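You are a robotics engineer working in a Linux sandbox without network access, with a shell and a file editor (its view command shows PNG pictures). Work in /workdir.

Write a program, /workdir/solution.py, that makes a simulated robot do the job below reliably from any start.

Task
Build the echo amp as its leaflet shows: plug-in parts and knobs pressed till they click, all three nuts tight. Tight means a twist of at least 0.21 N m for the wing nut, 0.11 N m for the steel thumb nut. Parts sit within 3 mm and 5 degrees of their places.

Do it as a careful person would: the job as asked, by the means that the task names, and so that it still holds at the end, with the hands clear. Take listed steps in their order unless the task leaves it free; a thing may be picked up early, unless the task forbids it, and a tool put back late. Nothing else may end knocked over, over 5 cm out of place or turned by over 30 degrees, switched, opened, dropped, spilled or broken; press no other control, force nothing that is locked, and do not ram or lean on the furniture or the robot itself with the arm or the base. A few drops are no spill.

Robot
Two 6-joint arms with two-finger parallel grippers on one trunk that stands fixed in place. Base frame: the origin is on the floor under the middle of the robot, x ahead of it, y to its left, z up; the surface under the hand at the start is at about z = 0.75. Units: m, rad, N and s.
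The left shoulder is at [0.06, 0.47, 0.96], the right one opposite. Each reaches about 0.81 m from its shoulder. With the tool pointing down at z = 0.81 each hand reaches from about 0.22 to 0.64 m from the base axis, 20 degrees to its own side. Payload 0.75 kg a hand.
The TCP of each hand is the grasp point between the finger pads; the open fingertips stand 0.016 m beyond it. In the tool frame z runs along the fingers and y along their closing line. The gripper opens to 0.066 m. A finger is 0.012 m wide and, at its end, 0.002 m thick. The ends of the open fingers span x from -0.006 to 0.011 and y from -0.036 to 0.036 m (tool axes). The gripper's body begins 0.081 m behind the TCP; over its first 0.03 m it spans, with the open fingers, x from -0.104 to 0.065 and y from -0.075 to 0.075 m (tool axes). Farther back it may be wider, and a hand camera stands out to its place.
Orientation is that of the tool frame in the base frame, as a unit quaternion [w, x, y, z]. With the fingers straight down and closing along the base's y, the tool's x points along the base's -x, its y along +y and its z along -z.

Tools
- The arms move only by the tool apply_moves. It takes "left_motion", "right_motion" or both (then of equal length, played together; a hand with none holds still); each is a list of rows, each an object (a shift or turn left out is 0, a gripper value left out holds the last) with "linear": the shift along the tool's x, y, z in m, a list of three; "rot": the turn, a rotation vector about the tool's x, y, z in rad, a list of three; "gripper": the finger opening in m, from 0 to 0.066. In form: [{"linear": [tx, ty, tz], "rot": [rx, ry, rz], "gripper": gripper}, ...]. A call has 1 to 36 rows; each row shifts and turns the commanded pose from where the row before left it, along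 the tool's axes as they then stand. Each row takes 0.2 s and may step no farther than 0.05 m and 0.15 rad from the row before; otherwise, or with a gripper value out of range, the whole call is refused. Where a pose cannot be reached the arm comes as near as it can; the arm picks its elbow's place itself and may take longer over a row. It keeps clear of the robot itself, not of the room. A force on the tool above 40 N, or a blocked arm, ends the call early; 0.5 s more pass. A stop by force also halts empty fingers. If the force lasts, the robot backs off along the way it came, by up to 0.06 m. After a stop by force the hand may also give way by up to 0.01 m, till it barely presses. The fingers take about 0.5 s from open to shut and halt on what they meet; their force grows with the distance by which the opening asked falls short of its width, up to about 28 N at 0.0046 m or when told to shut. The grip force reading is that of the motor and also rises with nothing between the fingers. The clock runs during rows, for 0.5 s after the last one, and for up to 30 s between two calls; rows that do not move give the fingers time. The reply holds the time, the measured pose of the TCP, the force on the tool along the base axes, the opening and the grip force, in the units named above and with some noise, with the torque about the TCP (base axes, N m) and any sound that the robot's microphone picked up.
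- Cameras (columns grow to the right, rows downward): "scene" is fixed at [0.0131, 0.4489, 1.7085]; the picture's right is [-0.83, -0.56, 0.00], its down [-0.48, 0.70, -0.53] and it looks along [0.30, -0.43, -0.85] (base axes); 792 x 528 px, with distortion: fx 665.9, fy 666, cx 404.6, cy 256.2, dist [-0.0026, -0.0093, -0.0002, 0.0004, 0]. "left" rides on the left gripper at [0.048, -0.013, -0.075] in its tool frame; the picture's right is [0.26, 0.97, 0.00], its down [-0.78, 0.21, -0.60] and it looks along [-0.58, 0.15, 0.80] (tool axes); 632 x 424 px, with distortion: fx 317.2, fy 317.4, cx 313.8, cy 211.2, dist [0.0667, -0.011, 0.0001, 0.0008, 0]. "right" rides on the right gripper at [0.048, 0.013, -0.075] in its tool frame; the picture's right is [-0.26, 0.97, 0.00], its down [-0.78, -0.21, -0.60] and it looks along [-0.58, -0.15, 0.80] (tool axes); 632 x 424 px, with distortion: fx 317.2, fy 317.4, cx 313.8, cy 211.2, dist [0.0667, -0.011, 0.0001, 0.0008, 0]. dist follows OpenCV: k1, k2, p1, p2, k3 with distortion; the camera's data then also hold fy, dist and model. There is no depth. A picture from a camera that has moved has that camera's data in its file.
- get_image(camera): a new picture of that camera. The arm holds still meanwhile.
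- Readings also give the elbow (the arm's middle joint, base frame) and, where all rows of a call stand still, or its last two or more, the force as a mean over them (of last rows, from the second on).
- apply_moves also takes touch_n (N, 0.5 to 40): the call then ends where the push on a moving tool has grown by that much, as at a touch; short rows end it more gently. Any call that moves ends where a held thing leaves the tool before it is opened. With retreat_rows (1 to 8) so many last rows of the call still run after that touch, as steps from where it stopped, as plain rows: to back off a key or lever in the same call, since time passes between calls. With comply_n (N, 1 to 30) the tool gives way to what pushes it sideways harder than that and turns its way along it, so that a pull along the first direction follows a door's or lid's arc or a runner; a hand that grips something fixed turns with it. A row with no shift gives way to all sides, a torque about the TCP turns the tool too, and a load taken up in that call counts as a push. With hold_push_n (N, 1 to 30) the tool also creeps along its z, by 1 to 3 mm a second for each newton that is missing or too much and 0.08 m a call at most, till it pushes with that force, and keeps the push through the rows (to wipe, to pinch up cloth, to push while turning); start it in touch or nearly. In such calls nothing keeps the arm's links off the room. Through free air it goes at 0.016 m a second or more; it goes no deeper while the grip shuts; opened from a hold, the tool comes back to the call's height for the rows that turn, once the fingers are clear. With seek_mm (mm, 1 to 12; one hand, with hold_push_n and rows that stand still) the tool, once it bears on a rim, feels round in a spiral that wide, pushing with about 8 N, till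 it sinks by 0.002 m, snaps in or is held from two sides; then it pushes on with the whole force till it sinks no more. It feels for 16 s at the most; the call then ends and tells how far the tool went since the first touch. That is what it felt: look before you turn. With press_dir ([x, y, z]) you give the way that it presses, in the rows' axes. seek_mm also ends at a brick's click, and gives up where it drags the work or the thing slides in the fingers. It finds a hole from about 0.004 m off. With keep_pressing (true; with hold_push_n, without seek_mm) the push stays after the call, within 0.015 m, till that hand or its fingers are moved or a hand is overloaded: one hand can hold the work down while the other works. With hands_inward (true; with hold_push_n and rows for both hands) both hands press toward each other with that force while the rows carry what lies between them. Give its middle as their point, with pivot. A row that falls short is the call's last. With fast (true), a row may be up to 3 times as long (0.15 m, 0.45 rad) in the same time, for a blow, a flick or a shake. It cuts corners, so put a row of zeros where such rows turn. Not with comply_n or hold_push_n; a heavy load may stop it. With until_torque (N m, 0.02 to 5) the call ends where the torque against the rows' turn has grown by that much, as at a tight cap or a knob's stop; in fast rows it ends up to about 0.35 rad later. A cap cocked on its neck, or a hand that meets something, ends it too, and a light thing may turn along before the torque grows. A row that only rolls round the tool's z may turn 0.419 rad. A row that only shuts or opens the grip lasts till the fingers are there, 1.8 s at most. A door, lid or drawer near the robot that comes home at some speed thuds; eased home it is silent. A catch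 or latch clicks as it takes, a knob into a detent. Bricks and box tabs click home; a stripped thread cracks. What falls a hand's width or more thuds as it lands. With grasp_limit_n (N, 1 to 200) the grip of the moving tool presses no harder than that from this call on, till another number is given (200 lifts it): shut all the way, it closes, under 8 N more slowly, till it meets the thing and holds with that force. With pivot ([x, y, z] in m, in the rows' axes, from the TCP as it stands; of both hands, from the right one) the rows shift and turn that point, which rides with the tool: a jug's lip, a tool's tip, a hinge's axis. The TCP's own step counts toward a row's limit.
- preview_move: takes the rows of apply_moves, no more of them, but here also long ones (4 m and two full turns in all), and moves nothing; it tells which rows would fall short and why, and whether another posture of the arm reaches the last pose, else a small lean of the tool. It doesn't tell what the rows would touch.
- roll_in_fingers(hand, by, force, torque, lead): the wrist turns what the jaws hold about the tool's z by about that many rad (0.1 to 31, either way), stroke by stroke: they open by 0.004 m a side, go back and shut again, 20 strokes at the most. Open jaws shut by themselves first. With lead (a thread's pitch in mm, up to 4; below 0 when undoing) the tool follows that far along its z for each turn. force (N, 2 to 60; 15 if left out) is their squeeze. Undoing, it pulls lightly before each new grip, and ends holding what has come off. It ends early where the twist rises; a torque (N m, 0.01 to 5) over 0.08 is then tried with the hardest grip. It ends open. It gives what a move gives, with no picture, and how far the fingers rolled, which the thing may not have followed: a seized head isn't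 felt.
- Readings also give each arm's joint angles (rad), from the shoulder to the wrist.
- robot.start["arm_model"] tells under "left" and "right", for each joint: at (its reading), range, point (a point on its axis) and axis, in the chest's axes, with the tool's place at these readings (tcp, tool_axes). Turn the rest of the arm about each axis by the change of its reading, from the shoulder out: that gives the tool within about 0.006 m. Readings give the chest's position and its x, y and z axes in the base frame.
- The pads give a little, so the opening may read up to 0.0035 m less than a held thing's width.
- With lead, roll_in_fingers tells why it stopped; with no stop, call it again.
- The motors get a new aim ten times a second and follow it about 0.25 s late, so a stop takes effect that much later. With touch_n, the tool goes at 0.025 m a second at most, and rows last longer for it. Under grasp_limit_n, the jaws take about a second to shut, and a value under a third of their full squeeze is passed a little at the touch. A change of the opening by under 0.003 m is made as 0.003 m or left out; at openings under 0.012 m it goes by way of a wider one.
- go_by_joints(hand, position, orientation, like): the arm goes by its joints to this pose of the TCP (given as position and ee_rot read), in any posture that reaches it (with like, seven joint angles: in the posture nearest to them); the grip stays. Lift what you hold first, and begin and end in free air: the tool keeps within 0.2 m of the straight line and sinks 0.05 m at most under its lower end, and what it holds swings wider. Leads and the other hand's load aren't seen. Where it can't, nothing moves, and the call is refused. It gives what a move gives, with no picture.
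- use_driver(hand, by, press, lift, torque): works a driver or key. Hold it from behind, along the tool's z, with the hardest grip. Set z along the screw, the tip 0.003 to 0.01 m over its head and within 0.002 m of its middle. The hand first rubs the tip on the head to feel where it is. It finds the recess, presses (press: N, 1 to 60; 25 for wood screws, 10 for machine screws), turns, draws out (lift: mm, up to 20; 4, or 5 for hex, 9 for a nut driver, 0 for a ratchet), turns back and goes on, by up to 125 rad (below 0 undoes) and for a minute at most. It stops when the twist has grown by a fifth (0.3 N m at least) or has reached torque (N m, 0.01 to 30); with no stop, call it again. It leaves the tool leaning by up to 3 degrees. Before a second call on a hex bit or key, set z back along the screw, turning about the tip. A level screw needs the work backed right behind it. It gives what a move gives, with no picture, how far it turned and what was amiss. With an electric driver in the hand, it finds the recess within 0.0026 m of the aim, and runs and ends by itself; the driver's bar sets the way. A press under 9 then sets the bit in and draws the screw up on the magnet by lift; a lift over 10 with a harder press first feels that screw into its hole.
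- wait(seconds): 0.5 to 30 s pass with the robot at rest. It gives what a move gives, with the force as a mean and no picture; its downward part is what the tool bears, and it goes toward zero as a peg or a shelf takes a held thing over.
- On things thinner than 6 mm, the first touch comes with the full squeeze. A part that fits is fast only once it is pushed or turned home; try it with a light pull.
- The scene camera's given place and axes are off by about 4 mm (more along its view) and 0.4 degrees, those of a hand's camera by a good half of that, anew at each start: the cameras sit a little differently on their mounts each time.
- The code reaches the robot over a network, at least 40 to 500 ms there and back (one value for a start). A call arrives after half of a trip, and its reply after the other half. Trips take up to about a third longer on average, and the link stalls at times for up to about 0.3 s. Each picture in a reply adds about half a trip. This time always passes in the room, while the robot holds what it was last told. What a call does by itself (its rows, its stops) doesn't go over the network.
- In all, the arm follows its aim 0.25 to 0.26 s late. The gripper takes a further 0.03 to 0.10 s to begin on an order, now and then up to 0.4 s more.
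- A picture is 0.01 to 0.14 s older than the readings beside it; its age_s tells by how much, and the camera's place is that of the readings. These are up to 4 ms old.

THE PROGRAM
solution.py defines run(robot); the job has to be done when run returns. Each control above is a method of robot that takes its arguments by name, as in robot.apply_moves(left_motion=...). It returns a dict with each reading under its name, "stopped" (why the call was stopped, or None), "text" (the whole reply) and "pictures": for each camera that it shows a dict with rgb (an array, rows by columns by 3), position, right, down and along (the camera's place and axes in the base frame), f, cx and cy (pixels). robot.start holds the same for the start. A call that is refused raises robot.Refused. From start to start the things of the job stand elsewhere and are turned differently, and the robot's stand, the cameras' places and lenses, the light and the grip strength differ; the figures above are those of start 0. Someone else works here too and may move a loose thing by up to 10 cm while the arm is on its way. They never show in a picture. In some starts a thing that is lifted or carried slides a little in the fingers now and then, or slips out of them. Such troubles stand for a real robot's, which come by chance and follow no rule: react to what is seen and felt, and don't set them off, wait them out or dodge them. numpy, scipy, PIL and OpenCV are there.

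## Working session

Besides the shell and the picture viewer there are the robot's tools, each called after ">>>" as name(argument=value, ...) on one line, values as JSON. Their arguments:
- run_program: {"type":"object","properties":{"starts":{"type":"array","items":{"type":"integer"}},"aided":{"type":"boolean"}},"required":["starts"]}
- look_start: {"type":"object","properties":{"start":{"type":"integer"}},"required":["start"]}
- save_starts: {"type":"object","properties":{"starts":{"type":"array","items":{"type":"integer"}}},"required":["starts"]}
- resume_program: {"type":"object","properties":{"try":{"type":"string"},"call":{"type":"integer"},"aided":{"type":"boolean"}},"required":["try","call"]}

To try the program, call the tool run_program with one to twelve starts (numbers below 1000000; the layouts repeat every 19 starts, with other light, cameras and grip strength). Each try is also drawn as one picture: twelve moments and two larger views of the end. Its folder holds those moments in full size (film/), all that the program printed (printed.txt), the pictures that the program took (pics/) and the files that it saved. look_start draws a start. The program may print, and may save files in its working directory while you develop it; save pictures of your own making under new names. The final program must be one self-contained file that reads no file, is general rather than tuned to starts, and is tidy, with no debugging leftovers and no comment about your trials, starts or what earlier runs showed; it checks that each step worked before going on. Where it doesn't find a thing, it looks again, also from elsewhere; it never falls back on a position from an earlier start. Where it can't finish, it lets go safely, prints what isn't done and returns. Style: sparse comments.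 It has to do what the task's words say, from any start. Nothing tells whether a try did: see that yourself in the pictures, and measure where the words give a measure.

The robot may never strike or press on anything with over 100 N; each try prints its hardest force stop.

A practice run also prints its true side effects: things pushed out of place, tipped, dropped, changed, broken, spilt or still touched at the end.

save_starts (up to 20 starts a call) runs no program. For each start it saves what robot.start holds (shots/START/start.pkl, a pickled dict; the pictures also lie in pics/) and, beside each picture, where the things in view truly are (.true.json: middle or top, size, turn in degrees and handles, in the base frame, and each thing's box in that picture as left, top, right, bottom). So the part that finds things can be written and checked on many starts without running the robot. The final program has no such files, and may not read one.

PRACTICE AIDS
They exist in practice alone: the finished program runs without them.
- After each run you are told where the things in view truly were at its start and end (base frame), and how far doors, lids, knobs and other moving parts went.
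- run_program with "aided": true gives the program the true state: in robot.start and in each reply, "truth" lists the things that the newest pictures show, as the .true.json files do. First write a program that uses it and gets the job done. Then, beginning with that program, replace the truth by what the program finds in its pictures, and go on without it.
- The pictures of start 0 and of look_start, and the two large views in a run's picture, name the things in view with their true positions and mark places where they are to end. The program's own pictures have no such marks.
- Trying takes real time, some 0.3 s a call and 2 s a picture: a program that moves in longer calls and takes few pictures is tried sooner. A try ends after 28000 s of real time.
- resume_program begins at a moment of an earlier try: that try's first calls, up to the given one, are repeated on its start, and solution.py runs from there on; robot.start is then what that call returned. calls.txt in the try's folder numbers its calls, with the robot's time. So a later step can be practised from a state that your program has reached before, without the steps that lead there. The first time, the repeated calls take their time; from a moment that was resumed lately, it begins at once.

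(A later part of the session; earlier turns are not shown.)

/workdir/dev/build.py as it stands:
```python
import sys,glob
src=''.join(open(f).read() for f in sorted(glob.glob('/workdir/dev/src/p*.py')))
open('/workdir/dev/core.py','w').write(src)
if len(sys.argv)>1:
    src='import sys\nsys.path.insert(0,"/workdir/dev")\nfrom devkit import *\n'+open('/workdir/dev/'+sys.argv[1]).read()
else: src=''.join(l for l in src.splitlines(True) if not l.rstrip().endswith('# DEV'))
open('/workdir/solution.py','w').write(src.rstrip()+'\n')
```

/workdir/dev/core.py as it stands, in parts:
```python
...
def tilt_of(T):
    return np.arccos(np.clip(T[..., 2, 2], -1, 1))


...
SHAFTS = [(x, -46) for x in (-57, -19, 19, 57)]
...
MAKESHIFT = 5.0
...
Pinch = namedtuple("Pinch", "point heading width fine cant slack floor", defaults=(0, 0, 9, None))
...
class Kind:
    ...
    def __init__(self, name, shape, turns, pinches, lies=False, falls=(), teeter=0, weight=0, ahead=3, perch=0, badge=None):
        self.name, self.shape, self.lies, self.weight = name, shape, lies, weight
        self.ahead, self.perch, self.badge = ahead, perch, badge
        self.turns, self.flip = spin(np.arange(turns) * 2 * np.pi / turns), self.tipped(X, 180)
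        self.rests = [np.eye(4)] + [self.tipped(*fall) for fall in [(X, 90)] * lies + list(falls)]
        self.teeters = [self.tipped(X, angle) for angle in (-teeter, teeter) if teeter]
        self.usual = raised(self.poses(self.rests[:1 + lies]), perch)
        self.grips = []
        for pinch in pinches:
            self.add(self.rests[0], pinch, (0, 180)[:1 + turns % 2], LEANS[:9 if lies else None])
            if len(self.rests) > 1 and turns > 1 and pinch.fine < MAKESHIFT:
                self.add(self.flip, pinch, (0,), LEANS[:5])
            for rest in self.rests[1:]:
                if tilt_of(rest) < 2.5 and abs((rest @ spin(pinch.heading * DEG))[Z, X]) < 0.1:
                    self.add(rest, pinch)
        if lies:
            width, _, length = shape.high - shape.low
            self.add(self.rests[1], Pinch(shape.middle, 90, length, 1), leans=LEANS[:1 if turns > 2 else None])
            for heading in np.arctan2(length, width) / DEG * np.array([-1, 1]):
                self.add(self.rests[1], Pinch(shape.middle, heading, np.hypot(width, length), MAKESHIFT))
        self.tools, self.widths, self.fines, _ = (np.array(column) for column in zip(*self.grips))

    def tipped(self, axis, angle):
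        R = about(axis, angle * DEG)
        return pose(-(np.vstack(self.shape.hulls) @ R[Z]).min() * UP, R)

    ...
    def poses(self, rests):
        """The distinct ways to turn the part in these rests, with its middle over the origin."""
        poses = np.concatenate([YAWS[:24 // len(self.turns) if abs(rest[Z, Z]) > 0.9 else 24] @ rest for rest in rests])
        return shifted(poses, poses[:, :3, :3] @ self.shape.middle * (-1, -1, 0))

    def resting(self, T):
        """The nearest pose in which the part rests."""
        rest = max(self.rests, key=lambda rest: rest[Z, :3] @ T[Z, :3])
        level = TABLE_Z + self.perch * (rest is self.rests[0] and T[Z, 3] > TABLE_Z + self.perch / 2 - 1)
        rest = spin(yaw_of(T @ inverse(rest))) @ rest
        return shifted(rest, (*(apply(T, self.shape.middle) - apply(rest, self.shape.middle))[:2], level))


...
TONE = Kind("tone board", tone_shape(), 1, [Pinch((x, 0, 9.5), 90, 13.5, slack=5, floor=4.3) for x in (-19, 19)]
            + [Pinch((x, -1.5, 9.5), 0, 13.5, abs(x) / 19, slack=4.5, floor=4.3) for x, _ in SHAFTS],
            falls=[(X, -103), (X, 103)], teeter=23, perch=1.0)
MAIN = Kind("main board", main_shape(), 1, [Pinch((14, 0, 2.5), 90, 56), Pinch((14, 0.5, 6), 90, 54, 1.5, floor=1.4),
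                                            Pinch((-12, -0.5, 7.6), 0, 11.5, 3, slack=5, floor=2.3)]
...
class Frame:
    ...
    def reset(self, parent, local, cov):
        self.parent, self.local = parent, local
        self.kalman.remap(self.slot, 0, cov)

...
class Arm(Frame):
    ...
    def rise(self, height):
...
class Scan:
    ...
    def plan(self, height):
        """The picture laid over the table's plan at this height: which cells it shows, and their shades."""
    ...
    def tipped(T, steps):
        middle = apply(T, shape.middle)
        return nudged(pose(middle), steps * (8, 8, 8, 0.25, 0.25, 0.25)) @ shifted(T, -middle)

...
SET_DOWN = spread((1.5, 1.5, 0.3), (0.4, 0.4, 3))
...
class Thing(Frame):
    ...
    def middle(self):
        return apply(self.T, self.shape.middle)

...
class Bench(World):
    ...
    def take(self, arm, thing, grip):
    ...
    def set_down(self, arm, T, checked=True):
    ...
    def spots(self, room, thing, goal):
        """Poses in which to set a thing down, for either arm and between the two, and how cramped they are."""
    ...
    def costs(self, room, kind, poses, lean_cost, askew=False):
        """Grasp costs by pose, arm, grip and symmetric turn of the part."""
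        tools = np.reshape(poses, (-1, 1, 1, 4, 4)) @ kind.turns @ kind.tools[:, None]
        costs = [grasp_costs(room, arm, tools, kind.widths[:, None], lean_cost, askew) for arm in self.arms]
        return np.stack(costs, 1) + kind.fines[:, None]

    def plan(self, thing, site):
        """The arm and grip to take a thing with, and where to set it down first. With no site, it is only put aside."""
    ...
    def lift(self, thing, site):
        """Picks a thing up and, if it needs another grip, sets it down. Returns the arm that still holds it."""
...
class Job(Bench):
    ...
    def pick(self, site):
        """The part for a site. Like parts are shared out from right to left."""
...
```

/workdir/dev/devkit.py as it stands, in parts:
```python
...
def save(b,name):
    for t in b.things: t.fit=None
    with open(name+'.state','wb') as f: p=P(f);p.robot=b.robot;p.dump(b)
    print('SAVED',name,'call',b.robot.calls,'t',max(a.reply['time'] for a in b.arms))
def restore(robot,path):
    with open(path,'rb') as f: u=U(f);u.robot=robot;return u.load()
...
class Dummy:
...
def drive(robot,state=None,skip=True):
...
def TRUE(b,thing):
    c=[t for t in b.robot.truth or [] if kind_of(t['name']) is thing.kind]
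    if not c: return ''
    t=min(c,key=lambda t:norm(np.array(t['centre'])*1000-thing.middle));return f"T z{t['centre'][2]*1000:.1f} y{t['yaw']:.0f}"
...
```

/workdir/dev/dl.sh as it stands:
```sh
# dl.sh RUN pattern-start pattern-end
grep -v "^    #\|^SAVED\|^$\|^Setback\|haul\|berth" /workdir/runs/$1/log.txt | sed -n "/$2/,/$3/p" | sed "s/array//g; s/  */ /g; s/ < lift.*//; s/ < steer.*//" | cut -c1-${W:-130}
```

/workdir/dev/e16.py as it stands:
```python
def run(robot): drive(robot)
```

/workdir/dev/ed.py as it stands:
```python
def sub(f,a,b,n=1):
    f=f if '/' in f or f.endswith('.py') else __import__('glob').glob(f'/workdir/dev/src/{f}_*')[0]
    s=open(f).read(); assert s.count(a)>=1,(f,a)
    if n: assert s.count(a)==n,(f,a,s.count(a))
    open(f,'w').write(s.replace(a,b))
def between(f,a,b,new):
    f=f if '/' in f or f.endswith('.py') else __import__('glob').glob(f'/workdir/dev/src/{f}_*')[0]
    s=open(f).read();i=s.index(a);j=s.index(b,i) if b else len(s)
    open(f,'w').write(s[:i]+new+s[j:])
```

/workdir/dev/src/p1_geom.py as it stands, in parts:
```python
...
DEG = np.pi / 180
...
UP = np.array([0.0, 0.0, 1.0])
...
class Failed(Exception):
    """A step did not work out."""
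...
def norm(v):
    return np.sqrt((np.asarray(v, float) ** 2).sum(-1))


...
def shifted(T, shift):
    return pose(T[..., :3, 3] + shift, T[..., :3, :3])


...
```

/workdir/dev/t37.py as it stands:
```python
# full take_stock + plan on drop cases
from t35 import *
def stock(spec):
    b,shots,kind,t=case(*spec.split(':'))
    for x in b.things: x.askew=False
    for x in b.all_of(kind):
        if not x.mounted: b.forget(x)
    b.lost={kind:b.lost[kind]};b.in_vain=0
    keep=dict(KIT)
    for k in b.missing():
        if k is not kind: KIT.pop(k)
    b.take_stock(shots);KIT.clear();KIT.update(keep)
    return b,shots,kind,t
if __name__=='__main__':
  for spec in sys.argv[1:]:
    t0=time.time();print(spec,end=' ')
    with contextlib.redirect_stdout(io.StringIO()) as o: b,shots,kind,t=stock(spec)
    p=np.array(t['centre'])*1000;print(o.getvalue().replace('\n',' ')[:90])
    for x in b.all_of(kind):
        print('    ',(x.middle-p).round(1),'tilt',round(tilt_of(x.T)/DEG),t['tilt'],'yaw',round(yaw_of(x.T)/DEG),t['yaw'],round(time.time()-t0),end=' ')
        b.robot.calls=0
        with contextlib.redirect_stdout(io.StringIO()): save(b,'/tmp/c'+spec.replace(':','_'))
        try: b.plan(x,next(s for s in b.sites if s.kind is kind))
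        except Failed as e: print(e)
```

View /tmp/a.png

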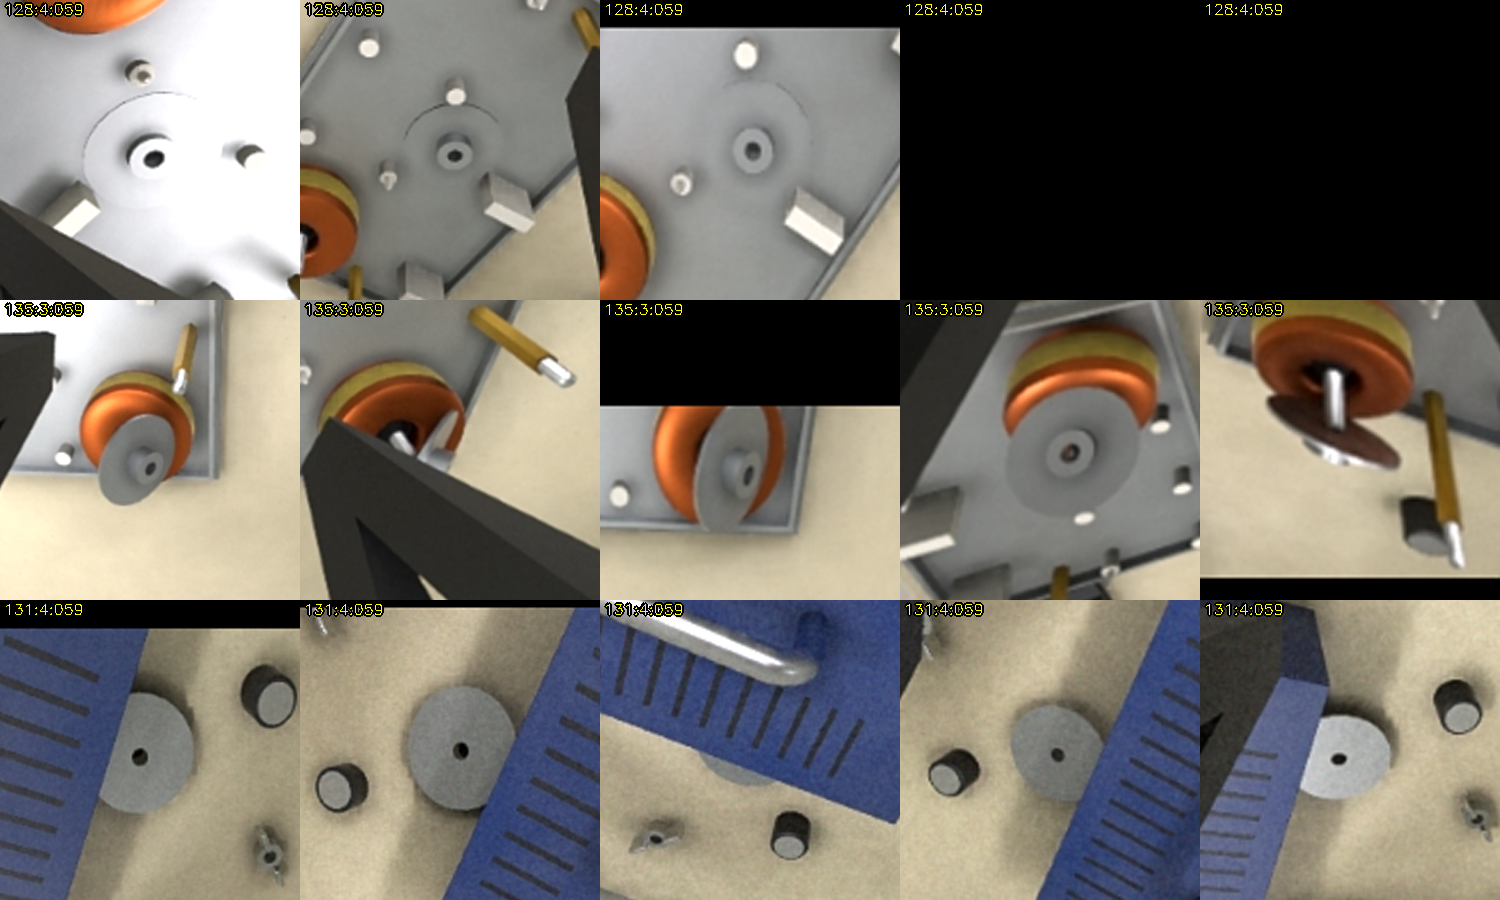

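```bash
cd /workdir/dev; cat > _p.py <<'E'
from ed import *
sub('p2','''            for rest in self.rests[1:]:
                if tilt_of(rest)''','''            for rest in self.rests[1:] if pinch.fine >= MAKESHIFT or not pinch.floor else ():
                if tilt_of(rest)''')
sub('p2','''floor=4.3) for x, _ in SHAFTS],
''','''floor=4.3) for x, _ in SHAFTS]
            + [Pinch((x, 0, 22), 0, 6, MAKESHIFT + abs(x) / 19, floor=15) for x, _ in SHAFTS],
''')
E
python3 _p.py; python3 build.py e16.py; cat > _t.py <<'E'
from t37 import *
print(len(TONE.grips))
for spec in ('122:5:058','128:6:059','126:4:059','129:6:059','126:7:058'):
    f='/tmp/c'+spec.replace(':','_')
    if not os.path.exists(f+'.state'):
        with contextlib.redirect_stdout(io.StringIO()): b,*_=stock(spec);save(b,f)
    b=restore(Dummy(),f+'.state');k=TONE;x=one(b,k);site=next(s for s in b.sites if s.kind is k);print(spec,x.askew)
    for _ in range(4):
        try: arm,g,tu,stop=b.plan(x,site)
        except Failed as e: print(e);break
        if stop is None: break
        x.reset(None,k.resting(stop),SET_DOWN);x.askew=False;x.regrasps+=1
E
python3 _t.py
```

```text
356
122:5:058 True
PLAN tone board right grip 235 6.0 tilt 53 at [ 467. -178.  778.] stop (array([ 451., -310.,  755.]), 23) cost 31.3 1.4s
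PLAN tone board right grip 0 13.5 tilt 0 at [ 460. -310.  751.] stop None cost 0.0 0.0s
128:6:059 False
PLAN tone board left grip 200 6.0 tilt 9 at [357. -46. 763.] stop (array([422., 330., 763.]), 103) cost 42.5 1.2s
PLAN tone board left grip 304 6.0 tilt 40 at [422. 330. 763.] stop (array([391., 330., 755.]), 23) cost 23.7 1.2s
PLAN tone board left grip 0 13.5 tilt 0 at [400. 330. 751.] stop None cost 0.0 0.0s
126:4:059 False
PLAN tone board right grip 76 13.5 tilt 50 at [365. -85. 766.] stop (array([ 331., -260.,  755.]), 23) cost 19.4 0.9s
PLAN tone board right grip 26 13.5 tilt 0 at [ 340. -260.  751.] stop None cost 0.0 0.0s
129:6:059 True
PLAN tone board right grip 100 13.5 tilt 31 at [ 455. -291.  762.] stop (array([452., -78., 755.]), 23) cost 10.4 1.3s
PLAN tone board right grip 0 13.5 tilt 0 at [460. -80. 751.] stop None cost 0.0 0.0s
126:7:058 True
PLAN tone board right grip 122 13.5 tilt 5 at [380. -30. 766.] stop (array([ 420., -310.,  750.]), 0) cost 5.7 0.6s
PLAN tone board right grip 26 13.5 tilt 0 at [ 420. -310.  751.] stop None cost 0.0 0.0s
```

```bash
cd /workdir/dev; cat > _p.py <<'E'
from ed import *
sub('p2','''            for rest in self.rests[1:] if pinch.fine >= MAKESHIFT or not pinch.floor else ():''','''            for rest in self.rests[1:]:''')
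sub('p9','''        return np.stack(costs, 1) + kind.fines[:, None]
''','''        grazes = (kind is TONE) * (kind.fines < MAKESHIFT)[:, None] * (tilt_of(np.reshape(poses, (-1, 1, 1, 1, 4, 4))) > 1)
        return np.stack(costs, 1) + kind.fines[:, None] + 25 * grazes
''')
E
python3 _p.py; sed -n 126,129p src/p1_geom.py; python3 build.py e16.py; python3 _t.py; cat e16.py; cat > e18.py <<'E'
def run(robot):
    _leaf=core.leaflet;did=[0]
    def leaflet(ch):
        s=_leaf(ch)
        for x in s: x.done=x.kind is not TONE
        return s
    core.leaflet=leaflet
    Job.make_room=lambda self:None
    _f=Job.fill
    def fill(self,site):
        if did[0]: 
            t=one(self,TONE);print('STATE',t.middle.round(),round(tilt_of(t.T)/DEG),TRUE(self,t))
            if tilt_of(t.T)<.1: site.done=True;return
            return self.lift(t,site) and None or (_ for _ in ()).throw(Failed('again'))
        did[0]=1;t=one(self,TONE)
        for _ in range(3):
            arm,g,tu,stop=self.plan(t,None)
            if stop is not None and t.regrasps==0 and norm(t.place-arm.shoulder)>600: self.lift(t,None)
        sign=1 if self.robot.start['left_position'][0]*1e4%2<1 else -1
        room=self.room([t]);poses,cr=self.spots(room,t,t.place)
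        P=shifted(TONE.poses([TONE.tipped(X,62*sign)]),poses[0,:3,3]*(1,1,0)+750*UP)
        c=self.costs(room,TONE,P,.3)+self.costs(room,TONE,t.T,.3)
        k,a,g,_=np.unravel_index(c.argmin(),c.shape);arm=self.arms[a];print('TOPPLE',c.min())
        self.take(arm,t,TONE.grips[g]);arm.rise(20);self.set_down(arm,P[k]);raise Failed('toppled')
    Job.fill=fill;Job.most=6
    drive(robot)
E
```

```text
def tilt_of(T):
    return np.arccos(np.clip(T[..., 2, 2], -1, 1))

452
122:5:058 True
PLAN tone board right grip 331 6.0 tilt 53 at [ 467. -178.  778.] stop (array([ 451., -310.,  755.]), 23) cost 31.3 1.7s
PLAN tone board right grip 0 13.5 tilt 0 at [ 460. -310.  751.] stop None cost 0.0 0.0s
128:6:059 False
PLAN tone board left grip 296 6.0 tilt 9 at [357. -46. 763.] stop (array([422., 330., 763.]), 103) cost 42.5 1.4s
PLAN tone board left grip 400 6.0 tilt 40 at [422. 330. 763.] stop (array([391., 330., 755.]), 23) cost 23.7 1.4s
PLAN tone board left grip 0 13.5 tilt 0 at [400. 330. 751.] stop None cost 0.0 0.0s
126:4:059 False
PLAN tone board right grip 350 6.0 tilt 35 at [365. -85. 766.] stop (array([ 339., -190.,  755.]), 23) cost 22.1 1.0s
PLAN tone board right grip 26 13.5 tilt 0 at [ 330. -190.  751.] stop None cost 0.0 0.0s
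129:6:059 True
PLAN tone board right grip 314 6.0 tilt 23 at [ 455. -291.  762.] stop (array([451., -80., 755.]), 23) cost 19.7 1.5s
PLAN tone board right grip 0 13.5 tilt 0 at [460. -80. 751.] stop None cost 0.0 0.0s
126:7:058 True
PLAN tone board right grip 170 13.5 tilt 5 at [380. -30. 766.] stop (array([ 420., -310.,  750.]), 0) cost 5.7 0.7s
PLAN tone board right grip 26 13.5 tilt 0 at [ 420. -310.  751.] stop None cost 0.0 0.0s
def run(robot): drive(robot)
```

```bash
cd /workdir/dev; cat > _p.py <<'E'
from ed import *
sub('p2','''Pinch((x, 0, 22), 0, 6, MAKESHIFT + abs(x) / 19, floor=15) for x, _ in SHAFTS]''','''Pinch((x, 0, 22), 0, 6, MAKESHIFT, floor=15) for x in (-19, 19)]''')
E
python3 _p.py; cat > e18.py <<'E'
def run(robot):
    _leaf=core.leaflet;did=[0]
    def leaflet(ch):
        s=_leaf(ch)
        for x in s: x.done=x.kind is not TONE
        return s
    core.leaflet=leaflet
    _f=Job.fill
    def fill(self,site):
        t=self.pick(site);print('STATE',t.middle.round(),round(tilt_of(t.T)/DEG),TRUE(self,t))
        if did[0]: return _f(self,site)
        sign=1 if self.robot.start['left_position'][0]*1e4%2<1 else -1
        for _ in range(3):
            room=self.room([t]);poses,cr=self.spots(room,t,t.place)
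            P=shifted(TONE.poses([TONE.tipped(X,56*sign)]),poses[0,:3,3]*(1,1,0)+750*UP)
            c=self.costs(room,TONE,P,.3)+self.costs(room,TONE,t.T,.3)
            if np.isfinite(c.min()): break
            self.lift(t,None)
        k,a,g,_=np.unravel_index(c.argmin(),c.shape);arm=self.arms[a];print('TOPPLE',c.min());did[0]=1
        self.take(arm,t,TONE.grips[g]);arm.rise(20);self.set_down(arm,P[k]);raise Failed('toppled')
    Job.fill=fill;Job.most=7
    drive(robot)
E
python3 build.py e18.py
```

```text
(no output)
```

>>> run_program(starts=[136,139,142,144], aided=true)

```text
start 136: the program ran to its end; ended at 475 s after 323 calls; force stops 0; side effects: none; picture: runs/060_start136/film.png
truly, at the start (base frame, m): amplifier chassis middle [0.527, 0.0, 0.786], turned -90.0 degrees; ring transformer middle [0.377, 0.013, 0.763], turned -146.0 degrees; clamp disc middle [0.354, 0.256, 0.754], turned 36.0 degrees; main board middle [0.563, -0.178, 0.764], turned -90.0 degrees; tone board middle [0.418, -0.391, 0.772], turned 99.0 degrees; amplifier hood middle [0.524, 0.23, 0.795], turned -90.0 degrees; wing nut middle [0.44, 0.427, 0.757], turned -153.0 degrees; capacitor middle [0.388, -0.098, 0.758], turned -142.0 degrees; capacitor middle [0.475, -0.279, 0.758], turned -126.0 degrees; heat sink middle [0.509, -0.35, 0.757], turned 110.0 degrees; relay middle [0.572, -0.277, 0.758], turned 102.0 degrees; blue player module middle [0.395, -0.185, 0.769], turned -107.0 degrees; red radio module middle [0.382, -0.228, 0.769], turned -107.0 degrees; flat fuse middle [0.681, -0.227, 0.753], turned 171.0 degrees; steel thumb nut middle [0.638, -0.433, 0.755], turned 168.0 degrees; steel thumb nut middle [0.637, -0.254, 0.755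], turned 65.0 degrees
truly, at the end (base frame, m): amplifier chassis middle [0.36, 0.002, 0.786], turned -91.0 degrees; ring transformer middle [0.368, 0.349, 0.763], turned 110.0 degrees; main board middle [0.563, -0.178, 0.764], turned -90.0 degrees; tone board middle [0.313, 0.003, 0.802], turned -91.0 degrees; amplifier hood middle [0.524, 0.23, 0.795], turned -90.0 degrees; wing nut middle [0.44, 0.427, 0.757], turned -153.0 degrees; capacitor middle [0.325, -0.172, 0.758], turned -105.0 degrees; capacitor middle [0.475, -0.279, 0.758], turned -126.0 degrees; heat sink middle [0.509, -0.35, 0.757], turned 110.0 degrees; relay middle [0.572, -0.277, 0.758], turned 102.0 degrees; blue player module middle [0.395, -0.185, 0.769], turned -107.0 degrees; red radio module middle [0.382, -0.228, 0.769], turned -107.0 degrees; flat fuse middle [0.681, -0.227, 0.753], turned 171.0 degrees; steel thumb nut middle [0.638, -0.433, 0.755], turned 168.0 degrees; steel thumb nut middle [0.637, -0.254, 0.755], turned 65.0 degrees; amplifier knob middle [0.439, 0.378, 0.758], turned -170.0 degrees
#187 v15 s0 the tone board did not stay as it was set down [lose:1604 < set_down:1980 < work:2428]
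undone 0 wall 6 cpu 121

start 139: the program ran to its end; ended at 421 s after 293 calls; force stops 0; side effects: none; picture: runs/060_start139/film.png
truly, at the start (base frame, m): amplifier chassis middle [0.504, -0.016, 0.786], turned -99.0 degrees; ring transformer middle [0.36, 0.205, 0.763], turned -21.0 degrees; clamp disc middle [0.489, 0.401, 0.754], turned -152.0 degrees; main board middle [0.556, -0.227, 0.764], turned -94.0 degrees; tone board middle [0.369, -0.484, 0.775], turned 94.0 degrees; amplifier hood middle [0.533, 0.239, 0.795], turned -91.0 degrees; wing nut middle [0.417, 0.334, 0.757], turned 25.0 degrees; capacitor middle [0.552, -0.429, 0.758], turned -139.0 degrees; capacitor middle [0.498, -0.348, 0.758], turned -6.0 degrees; heat sink middle [0.677, -0.468, 0.757], turned -121.0 degrees; relay middle [0.435, -0.444, 0.758], turned -157.0 degrees; blue player module middle [0.366, -0.234, 0.769], turned -64.0 degrees; red radio module middle [0.386, -0.275, 0.769], turned -64.0 degrees; flat fuse middle [0.33, -0.405, 0.753], turned -6.0 degrees; steel thumb nut middle [0.488, -0.172, 0.755], turned 86.0 degrees; steel thumb nut middle [0.386, -0.369, 0.755], turned -94.0 degrees
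truly, at the end (base frame, m): amplifier chassis middle [0.375, -0.009, 0.786], turned -99.0 degrees; ring transformer middle [0.36, 0.205, 0.763], turned -21.0 degrees; main board middle [0.556, -0.227, 0.764], turned -94.0 degrees; tone board middle [0.33, -0.002, 0.802], turned -99.0 degrees; amplifier hood middle [0.519, 0.266, 0.795], turned -91.0 degrees; wing nut middle [0.417, 0.334, 0.757], turned 25.0 degrees; capacitor middle [0.552, -0.429, 0.758], turned -139.0 degrees; capacitor middle [0.498, -0.348, 0.758], turned -6.0 degrees; heat sink middle [0.677, -0.468, 0.757], turned -121.0 degrees; relay middle [0.435, -0.444, 0.758], turned -157.0 degrees; blue player module middle [0.366, -0.234, 0.769], turned -64.0 degrees; red radio module middle [0.386, -0.275, 0.769], turned -64.0 degrees; flat fuse middle [0.33, -0.405, 0.753], turned -6.0 degrees; steel thumb nut middle [0.488, -0.172, 0.755], turned 86.0 degrees; steel thumb nut middle [0.386, -0.369, 0.755], turned -94.0 degrees; amplifier knob middle [0.424, 0.406, 0.758], turned -146.0 degrees
#196 v17 s0 no free way for the arm [route:1266 < steer:1870 < travel:1860 < ]
undone 0 wall 5 cpu 90

start 142: the program ran to its end; ended at 720 s after 393 calls; force stops 0; side effects: none; picture: runs/060_start142/film.png
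truly, at the start (base frame, m): amplifier chassis middle [0.478, 0.045, 0.786], turned -87.0 degrees; ring transformer middle [0.336, 0.19, 0.763], turned -171.0 degrees; clamp disc middle [0.312, 0.301, 0.754], turned -58.0 degrees; main board middle [0.532, -0.214, 0.764], turned -89.0 degrees; tone board middle [0.432, -0.158, 0.783], turned 87.0 degrees; amplifier hood middle [0.478, 0.319, 0.795], turned -86.0 degrees; wing nut middle [0.361, 0.078, 0.757], turned 25.0 degrees; capacitor middle [0.278, -0.278, 0.758], turned 40.0 degrees; capacitor middle [0.383, -0.327, 0.758], turned -173.0 degrees; heat sink middle [0.472, -0.312, 0.757], turned -172.0 degrees; relay middle [0.641, -0.319, 0.758], turned -98.0 degrees; blue player module middle [0.367, -0.081, 0.769], turned -89.0 degrees; red radio module middle [0.368, -0.126, 0.769], turned -89.0 degrees; flat fuse middle [0.315, -0.218, 0.753], turned 115.0 degrees; steel thumb nut middle [0.477, -0.229, 0.755], turned 175.0 degrees; steel thumb nut middle [0.463, -0.145, 0.755], turned 84.0 degrees
truly, at the end (base frame, m): amplifier chassis middle [0.331, 0.056, 0.786], turned -87.0 degrees; ring transformer middle [0.601, 0.437, 0.763], turned -25.0 degrees; clamp disc middle [0.312, 0.301, 0.754], turned -58.0 degrees; main board middle [0.532, -0.214, 0.764], turned -89.0 degrees; tone board middle [0.285, 0.053, 0.802], turned -87.0 degrees; amplifier hood middle [0.478, 0.319, 0.795], turned -86.0 degrees; wing nut middle [0.291, 0.249, 0.757], turned -1.0 degrees; capacitor middle [0.278, -0.278, 0.758], turned 40.0 degrees; capacitor middle [0.383, -0.327, 0.758], turned -173.0 degrees; heat sink middle [0.472, -0.312, 0.757], turned -172.0 degrees; relay middle [0.641, -0.319, 0.758],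 turned -98.0 degrees; blue player module middle [0.367, -0.081, 0.769], turned -89.0 degrees; red radio module middle [0.368, -0.126, 0.769], turned -89.0 degrees; flat fuse middle [0.315, -0.218, 0.753], turned 115.0 degrees; steel thumb nut middle [0.477, -0.229, 0.755], turned 175.0 degrees; steel thumb nut middle [0.463, -0.145, 0.755], turned 84.0 degrees
#286 v27 s0 the tone board is not where it was [lose:1604 < check:1930 < take:1933 < wor]
undone 0 wall 7 cpu 125

start 144: the program ran to its end; ended at 634 s after 362 calls; force stops 0; side effects: none; picture: runs/060_start144/film.png
truly, at the start (base frame, m): amplifier chassis middle [0.466, -0.017, 0.786], turned -84.0 degrees; ring transformer middle [0.306, -0.095, 0.763], turned -137.0 degrees; clamp disc middle [0.594, 0.312, 0.754], turned 58.0 degrees; main board middle [0.497, -0.23, 0.764], turned -99.0 degrees; tone board middle [0.369, -0.499, 0.779], turned -81.0 degrees; amplifier hood middle [0.467, 0.222, 0.795], turned -94.0 degrees; wing nut middle [0.291, 0.156, 0.757], turned 104.0 degrees; capacitor middle [0.316, -0.248, 0.758], turned 11.0 degrees; capacitor middle [0.554, -0.395, 0.758], turned -13.0 degrees; heat sink middle [0.285, -0.189, 0.757], turned -131.0 degrees; relay middle [0.298, -0.337, 0.758], turned 45.0 degrees; blue player module middle [0.377, -0.171, 0.769], turned -89.0 degrees; red radio module middle [0.377, -0.216, 0.769], turned -89.0 degrees; flat fuse middle [0.429, -0.148, 0.753], turned 180.0 degrees; steel thumb nut middle [0.557, -0.313, 0.755], turned -174.0 degrees; steel thumb nut middle [0.349, -0.449, 0.755], turned -140.0 degrees
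truly, at the end (base frame, m): amplifier chassis middle [0.33, 0.001, 0.786], turned -83.0 degrees; ring transformer middle [0.451, -0.399, 0.763], turned -142.0 degrees; clamp disc middle [0.594, 0.312, 0.754], turned 58.0 degrees; main board middle [0.497, -0.23, 0.764], turned -99.0 degrees; tone board middle [0.284, -0.004, 0.802], turned -84.0 degrees; amplifier hood middle [0.467, 0.222, 0.795], turned -94.0 degrees; wing nut middle [0.291, 0.156, 0.757], turned 104.0 degrees; capacitor middle [0.316, -0.248, 0.758], turned 11.0 degrees; capacitor middle [0.554, -0.395, 0.758], turned -13.0 degrees; heat sink middle [0.285, -0.189, 0.757], turned -131.0 degrees; relay middle [0.298, -0.337, 0.758], turned 45.0 degrees; blue player module middle [0.377, -0.171, 0.769], turned -89.0 degrees; red radio module middle [0.377, -0.216, 0.769], turned -89.0 degrees; flat fuse middle [0.429, -0.148, 0.753], turned 180.0 degrees; steel thumb nut middle [0.557, -0.313, 0.755], turned -174.0 degrees; steel thumb nut middle [0.348, -0.449, 0.755], turned -140.0 degrees
#267 v18 s0 no free way for the arm [route:1266 < steer:1870 < travel:1860 < ]
undone 0 wall 6 cpu 100
```

```bash
cd /workdir/dev; for s in 136 139 142 144; do echo == $s; bash dl.sh 060_start$s "STATE" "XXX" | grep -v "enter\|press\|seat\|left True" | head -22; done
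```

```text
== 136
STATE [ 414. -392. 772.] 0 T z772.0 y99
TOPPLE 4.399422163896816
 tight tone board [-0.4 0.3 -0.6]
 v13 r|tone 0.90/394 0.5 1.6
 v14 r|tone NO 0.20/105 0.0 0.0
FAIL Failed('the tone board did not stay as it was set down') lose:1604 < set_down:1980 < work:2428
|tone 1.26* 1.06a 1.05a 0.90 0.88 0.88 0.88 0.79a 0.78a 0.72a 0.71a 0.71a 0.57a 0.11
 v15 l|chass 0.95/214 1.2 0.2
 v16 l|chass 0.93/201 0.6 0.5
 v17 l|chass 0.91/200 0.7 0.7
 v18 l|chass 0.93/510 0.4 0.1
STATE [ 382. -378. 773.] 0 T z772.0 y60
===== 5 tone board
PLAN tone board right grip 0 13.5 tilt 0 at [ 382. -378. 750.] stop None cost 0.0 0.0s
 v19 r|chass 0.94/576 0.6 0.2
 tight tone board [ 0.4 -0. -0.8]
 v20 r|tone 0.83/142 0.3 0.8
 v21 r|chass 0.99/120 0.5 0.0|tone 0.76/143 0.2 0.1
 v22 r|chass 0.98/116 0.3 0.0|tone 0.83/155 0.0 0.0
 v23 r|chass 0.96/231 0.4 0.0|tone 0.88/423 0.3 0.4
== 139
STATE [ 379. -478. 773.] 2 T z775.0 y94
PLAN tone board right grip 13 13.5 tilt 2 at [ 379. -479. 751.] stop (([ 380., -460., 750.]), 0) cost 3.9 0.2s
 tight tone board [ 0.4 -0.2 -0.2]
 v8 r|tone 0.78/159 0.5 1.0
 v9 r|tone 0.75/139 0.1 0.1
 v10 r|tone 0.93/337 1.4 0.2
PLAN tone board right grip 13 13.5 tilt 0 at [ 381. -459. 750.] stop (([ 380., -460., 750.]), 0) cost 5.4 0.3s
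 tight tone board [ 0.8 0.6 -0. ]
 v11 r|tone 0.77/145 0.6 1.7
 v12 r|tone 0.76/143 0.1 0.1
 v13 r|tone 0.92/302 2.2 0.6
PLAN tone board right grip 13 13.5 tilt 0 at [ 382. -459. 750.] stop (([ 380., -460., 750.]), 0) cost 6.9 0.2s
 tight tone board [0.5 0.6 0. ]
 v14 r|tone 0.76/142 0.4 1.9
 v15 r|tone 0.78/146 0.0 0.0
 v16 r|tone 0.93/320 2.4 0.8
TOPPLE inf
FAIL Failed('no free way for the arm') route:1266
 unconfirmed hood [False, False, False, False]
|hood 1.53* 0.40 0.35
STATE [ 383. -460. 772.] 0 T z772.0 y163
===== 5 tone board
== 142
STATE [ 432. -156. 783.] 0 T z783.0 y87
PLAN tone board right grip 0 13.5 tilt 0 at [ 432. -156. 761.] stop (([ 430., -410., 750.]), 0) cost 3.6 0.6s
 tight tone board [ 0.8 -0.1 0.1]
 v18 r|tone 0.81/152 0.7 0.7
 v19 r|tone 0.83/146 0.3 0.0
 v20 r|tone 0.94/445 2.4 0.7
PLAN tone board right grip 0 13.5 tilt 1 at [ 431. -409. 750.] stop (([ 430., -410., 750.]), 0) cost 4.5 0.9s
 tight tone board [ 1. -0.4 0.8]
 v21 r|tone 0.87/158 0.8 0.4
 v22 r|tone 0.85/148 0.1 0.1
 v23 r|tone 0.94/439 1.5 0.6
PLAN tone board right grip 0 13.5 tilt 0 at [ 431. -410. 750.] stop (([ 430., -410., 750.]), 0) cost 6.0 0.6s
 tight tone board [0.6 0.4 0.7]
 v24 r|tone 0.88/157 0.8 0.5
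 v25 r|tone 0.89/156 0.1 0.0
 v26 r|tone 0.94/439 2.0 0.4
TOPPLE inf
FAIL Failed('the tone board is not where it was') lose:1604 < check:1930 < take:1933 < work:2428
|tone 1.27* 0.82 0.82 0.81 0.63a 0.61a 0.61a 0.61a 0.58a 0.56 0.56a 0.12
STATE [ 433. -409. 773.] 0 T z772.0 y0
===== 5 tone board
PLAN tone board right grip 26 13.5 tilt 0 at [ 433. -409. 751.] stop None cost 0.0 0.0s
== 144
STATE [ 380. -499. 779.] 7 T z779.0 y-81
PLAN tone board right grip 0 13.5 tilt 7 at [ 377. -499. 757.] stop (([ 440., -480., 750.]), 0) cost 3.7 0.3s
 tight tone board [-0.3 -0.1 -0.1]
 v9 r|tone 0.79/128 0.6 0.5
 v10 r|tone 0.82/130 0.1 0.1
 v11 r|tone 0.95/396 1.7 0.2
PLAN tone board right grip 0 13.5 tilt 0 at [ 442. -480. 750.] stop (([ 440., -480., 750.]), 0) cost 5.0 0.4s
 tight tone board [-0.3 1. -0.9]
 v12 r|tone 0.78/127 0.9 1.1
 v13 r|tone 0.80/130 0.1 0.0
 v14 r|tone 0.95/414 1.5 0.6
PLAN tone board right grip 0 13.5 tilt 0 at [ 441. -481. 750.] stop (([ 440., -480., 750.]), 0) cost 6.5 0.3s
 tight tone board [ 0.4 -0. -0.6]
 v15 r|tone 0.87/135 0.9 1.1
 v16 r|tone 0.87/135 0.1 0.0
 v17 r|tone 0.95/408 2.1 0.9
TOPPLE inf
FAIL Failed('no free way for the arm') route:1266
|thum 1.18* 0.82 0.54
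STATE [ 442. -481. 772.] 0 T z772.0 y-1
===== 5 tone board
PLAN tone board right grip 0 13.5 tilt 0 at [ 442. -481. 750.] stop None cost 0.0 0.0s
```

```bash
cd /workdir/dev; cat > _p.py <<'E'
from ed import *
sub('p2','teeter=23','teeter=39')
E
python3 _p.py; grep "^SAVED s5" ../runs/059_start128/log.txt; cat > e19.py <<'E'
def run(robot):
    _f=Job.fill
    def fill(self,site):
        if site.kind is not TONE: site.done=True;return
        _f(self,site)
    Job.fill=fill;KIT.pop(DISC)
    drive(robot,('059_start128',STATE,CALL))
E
```

```text
SAVED s5_4 call 446 t 761.6
SAVED s5_5 call 554 t 964.9
SAVED s5_6 call 638 t 1120.8
SAVED s5_7 call 722 t 1272.7
```

```bash
cd /workdir/dev; sed -i "s/STATE,CALL/'s5_5',554/" e19.py; python3 build.py e19.py
```

```text
(no output)
```

>>> resume_program(try="059_start128", call=554, aided=true)

```text
start 128: the program ran to its end; ended at 965 s after 0 calls; force stops 0; side effects: none; picture: runs/061_start128/film.png
truly, at the start (base frame, m): amplifier chassis middle [0.418, 0.112, 0.786], turned 174.0 degrees; ring transformer middle [0.398, 0.256, 0.763], turned 147.0 degrees; clamp disc middle [0.379, 0.436, 0.754], turned -127.0 degrees; main board middle [0.573, -0.077, 0.764], turned -85.0 degrees; tone board middle [0.578, -0.334, 0.772], turned 173.0 degrees; amplifier hood middle [0.53, 0.376, 0.795], turned -93.0 degrees; wing nut middle [0.327, 0.318, 0.757], turned 43.0 degrees; capacitor middle [0.495, -0.197, 0.758], turned -7.0 degrees; capacitor middle [0.334, -0.04, 0.758], turned -130.0 degrees; heat sink middle [0.583, -0.2, 0.757], turned 21.0 degrees; relay middle [0.561, 0.103, 0.758], turned -9.0 degrees; blue player module middle [0.418, -0.043, 0.769], turned -87.0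 degrees; red radio module middle [0.42, -0.088, 0.769], turned -87.0 degrees; flat fuse middle [0.455, -0.276, 0.753], turned 99.0 degrees; steel thumb nut middle [0.557, 0.05, 0.755], turned 179.0 degrees; steel thumb nut middle [0.443, -0.338, 0.755], turned 119.0 degrees
truly, at the end (base frame, m): amplifier chassis middle [0.407, 0.13, 0.786], turned 175.0 degrees; ring transformer middle [0.466, 0.093, 0.77], turned -159.0 degrees; clamp disc middle [0.4, 0.141, 0.761], turned -76.0 degrees; main board middle [0.573, -0.077, 0.764], turned -85.0 degrees; tone board middle [0.337, -0.046, 0.758], turned -93.0 degrees; amplifier hood middle [0.53, 0.376, 0.795], turned -93.0 degrees; wing nut middle [0.327, 0.318, 0.757], turned 43.0 degrees; capacitor middle [0.495, -0.197, 0.758], turned -7.0 degrees; capacitor middle [0.322, -0.041, 0.758], turned -107.0 degrees; heat sink middle [0.583, -0.2, 0.757], turned 21.0 degrees; relay middle [0.561, 0.103, 0.758], turned -9.0 degrees; blue player module middle [0.418, -0.043, 0.769], turned -87.0 degrees; red radio module middle [0.42, -0.088, 0.769], turned -87.0 degrees; flat fuse middle [0.455, -0.276, 0.753], turned 99.0 degrees; steel thumb nut middle [0.557, 0.05, 0.755], turned 179.0 degrees; steel thumb nut middle [0.443, -0.338, 0.755], turned 119.0 degrees
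CRASH KeyError('left')build:2436
undone 3 wall 0 cpu 1
```

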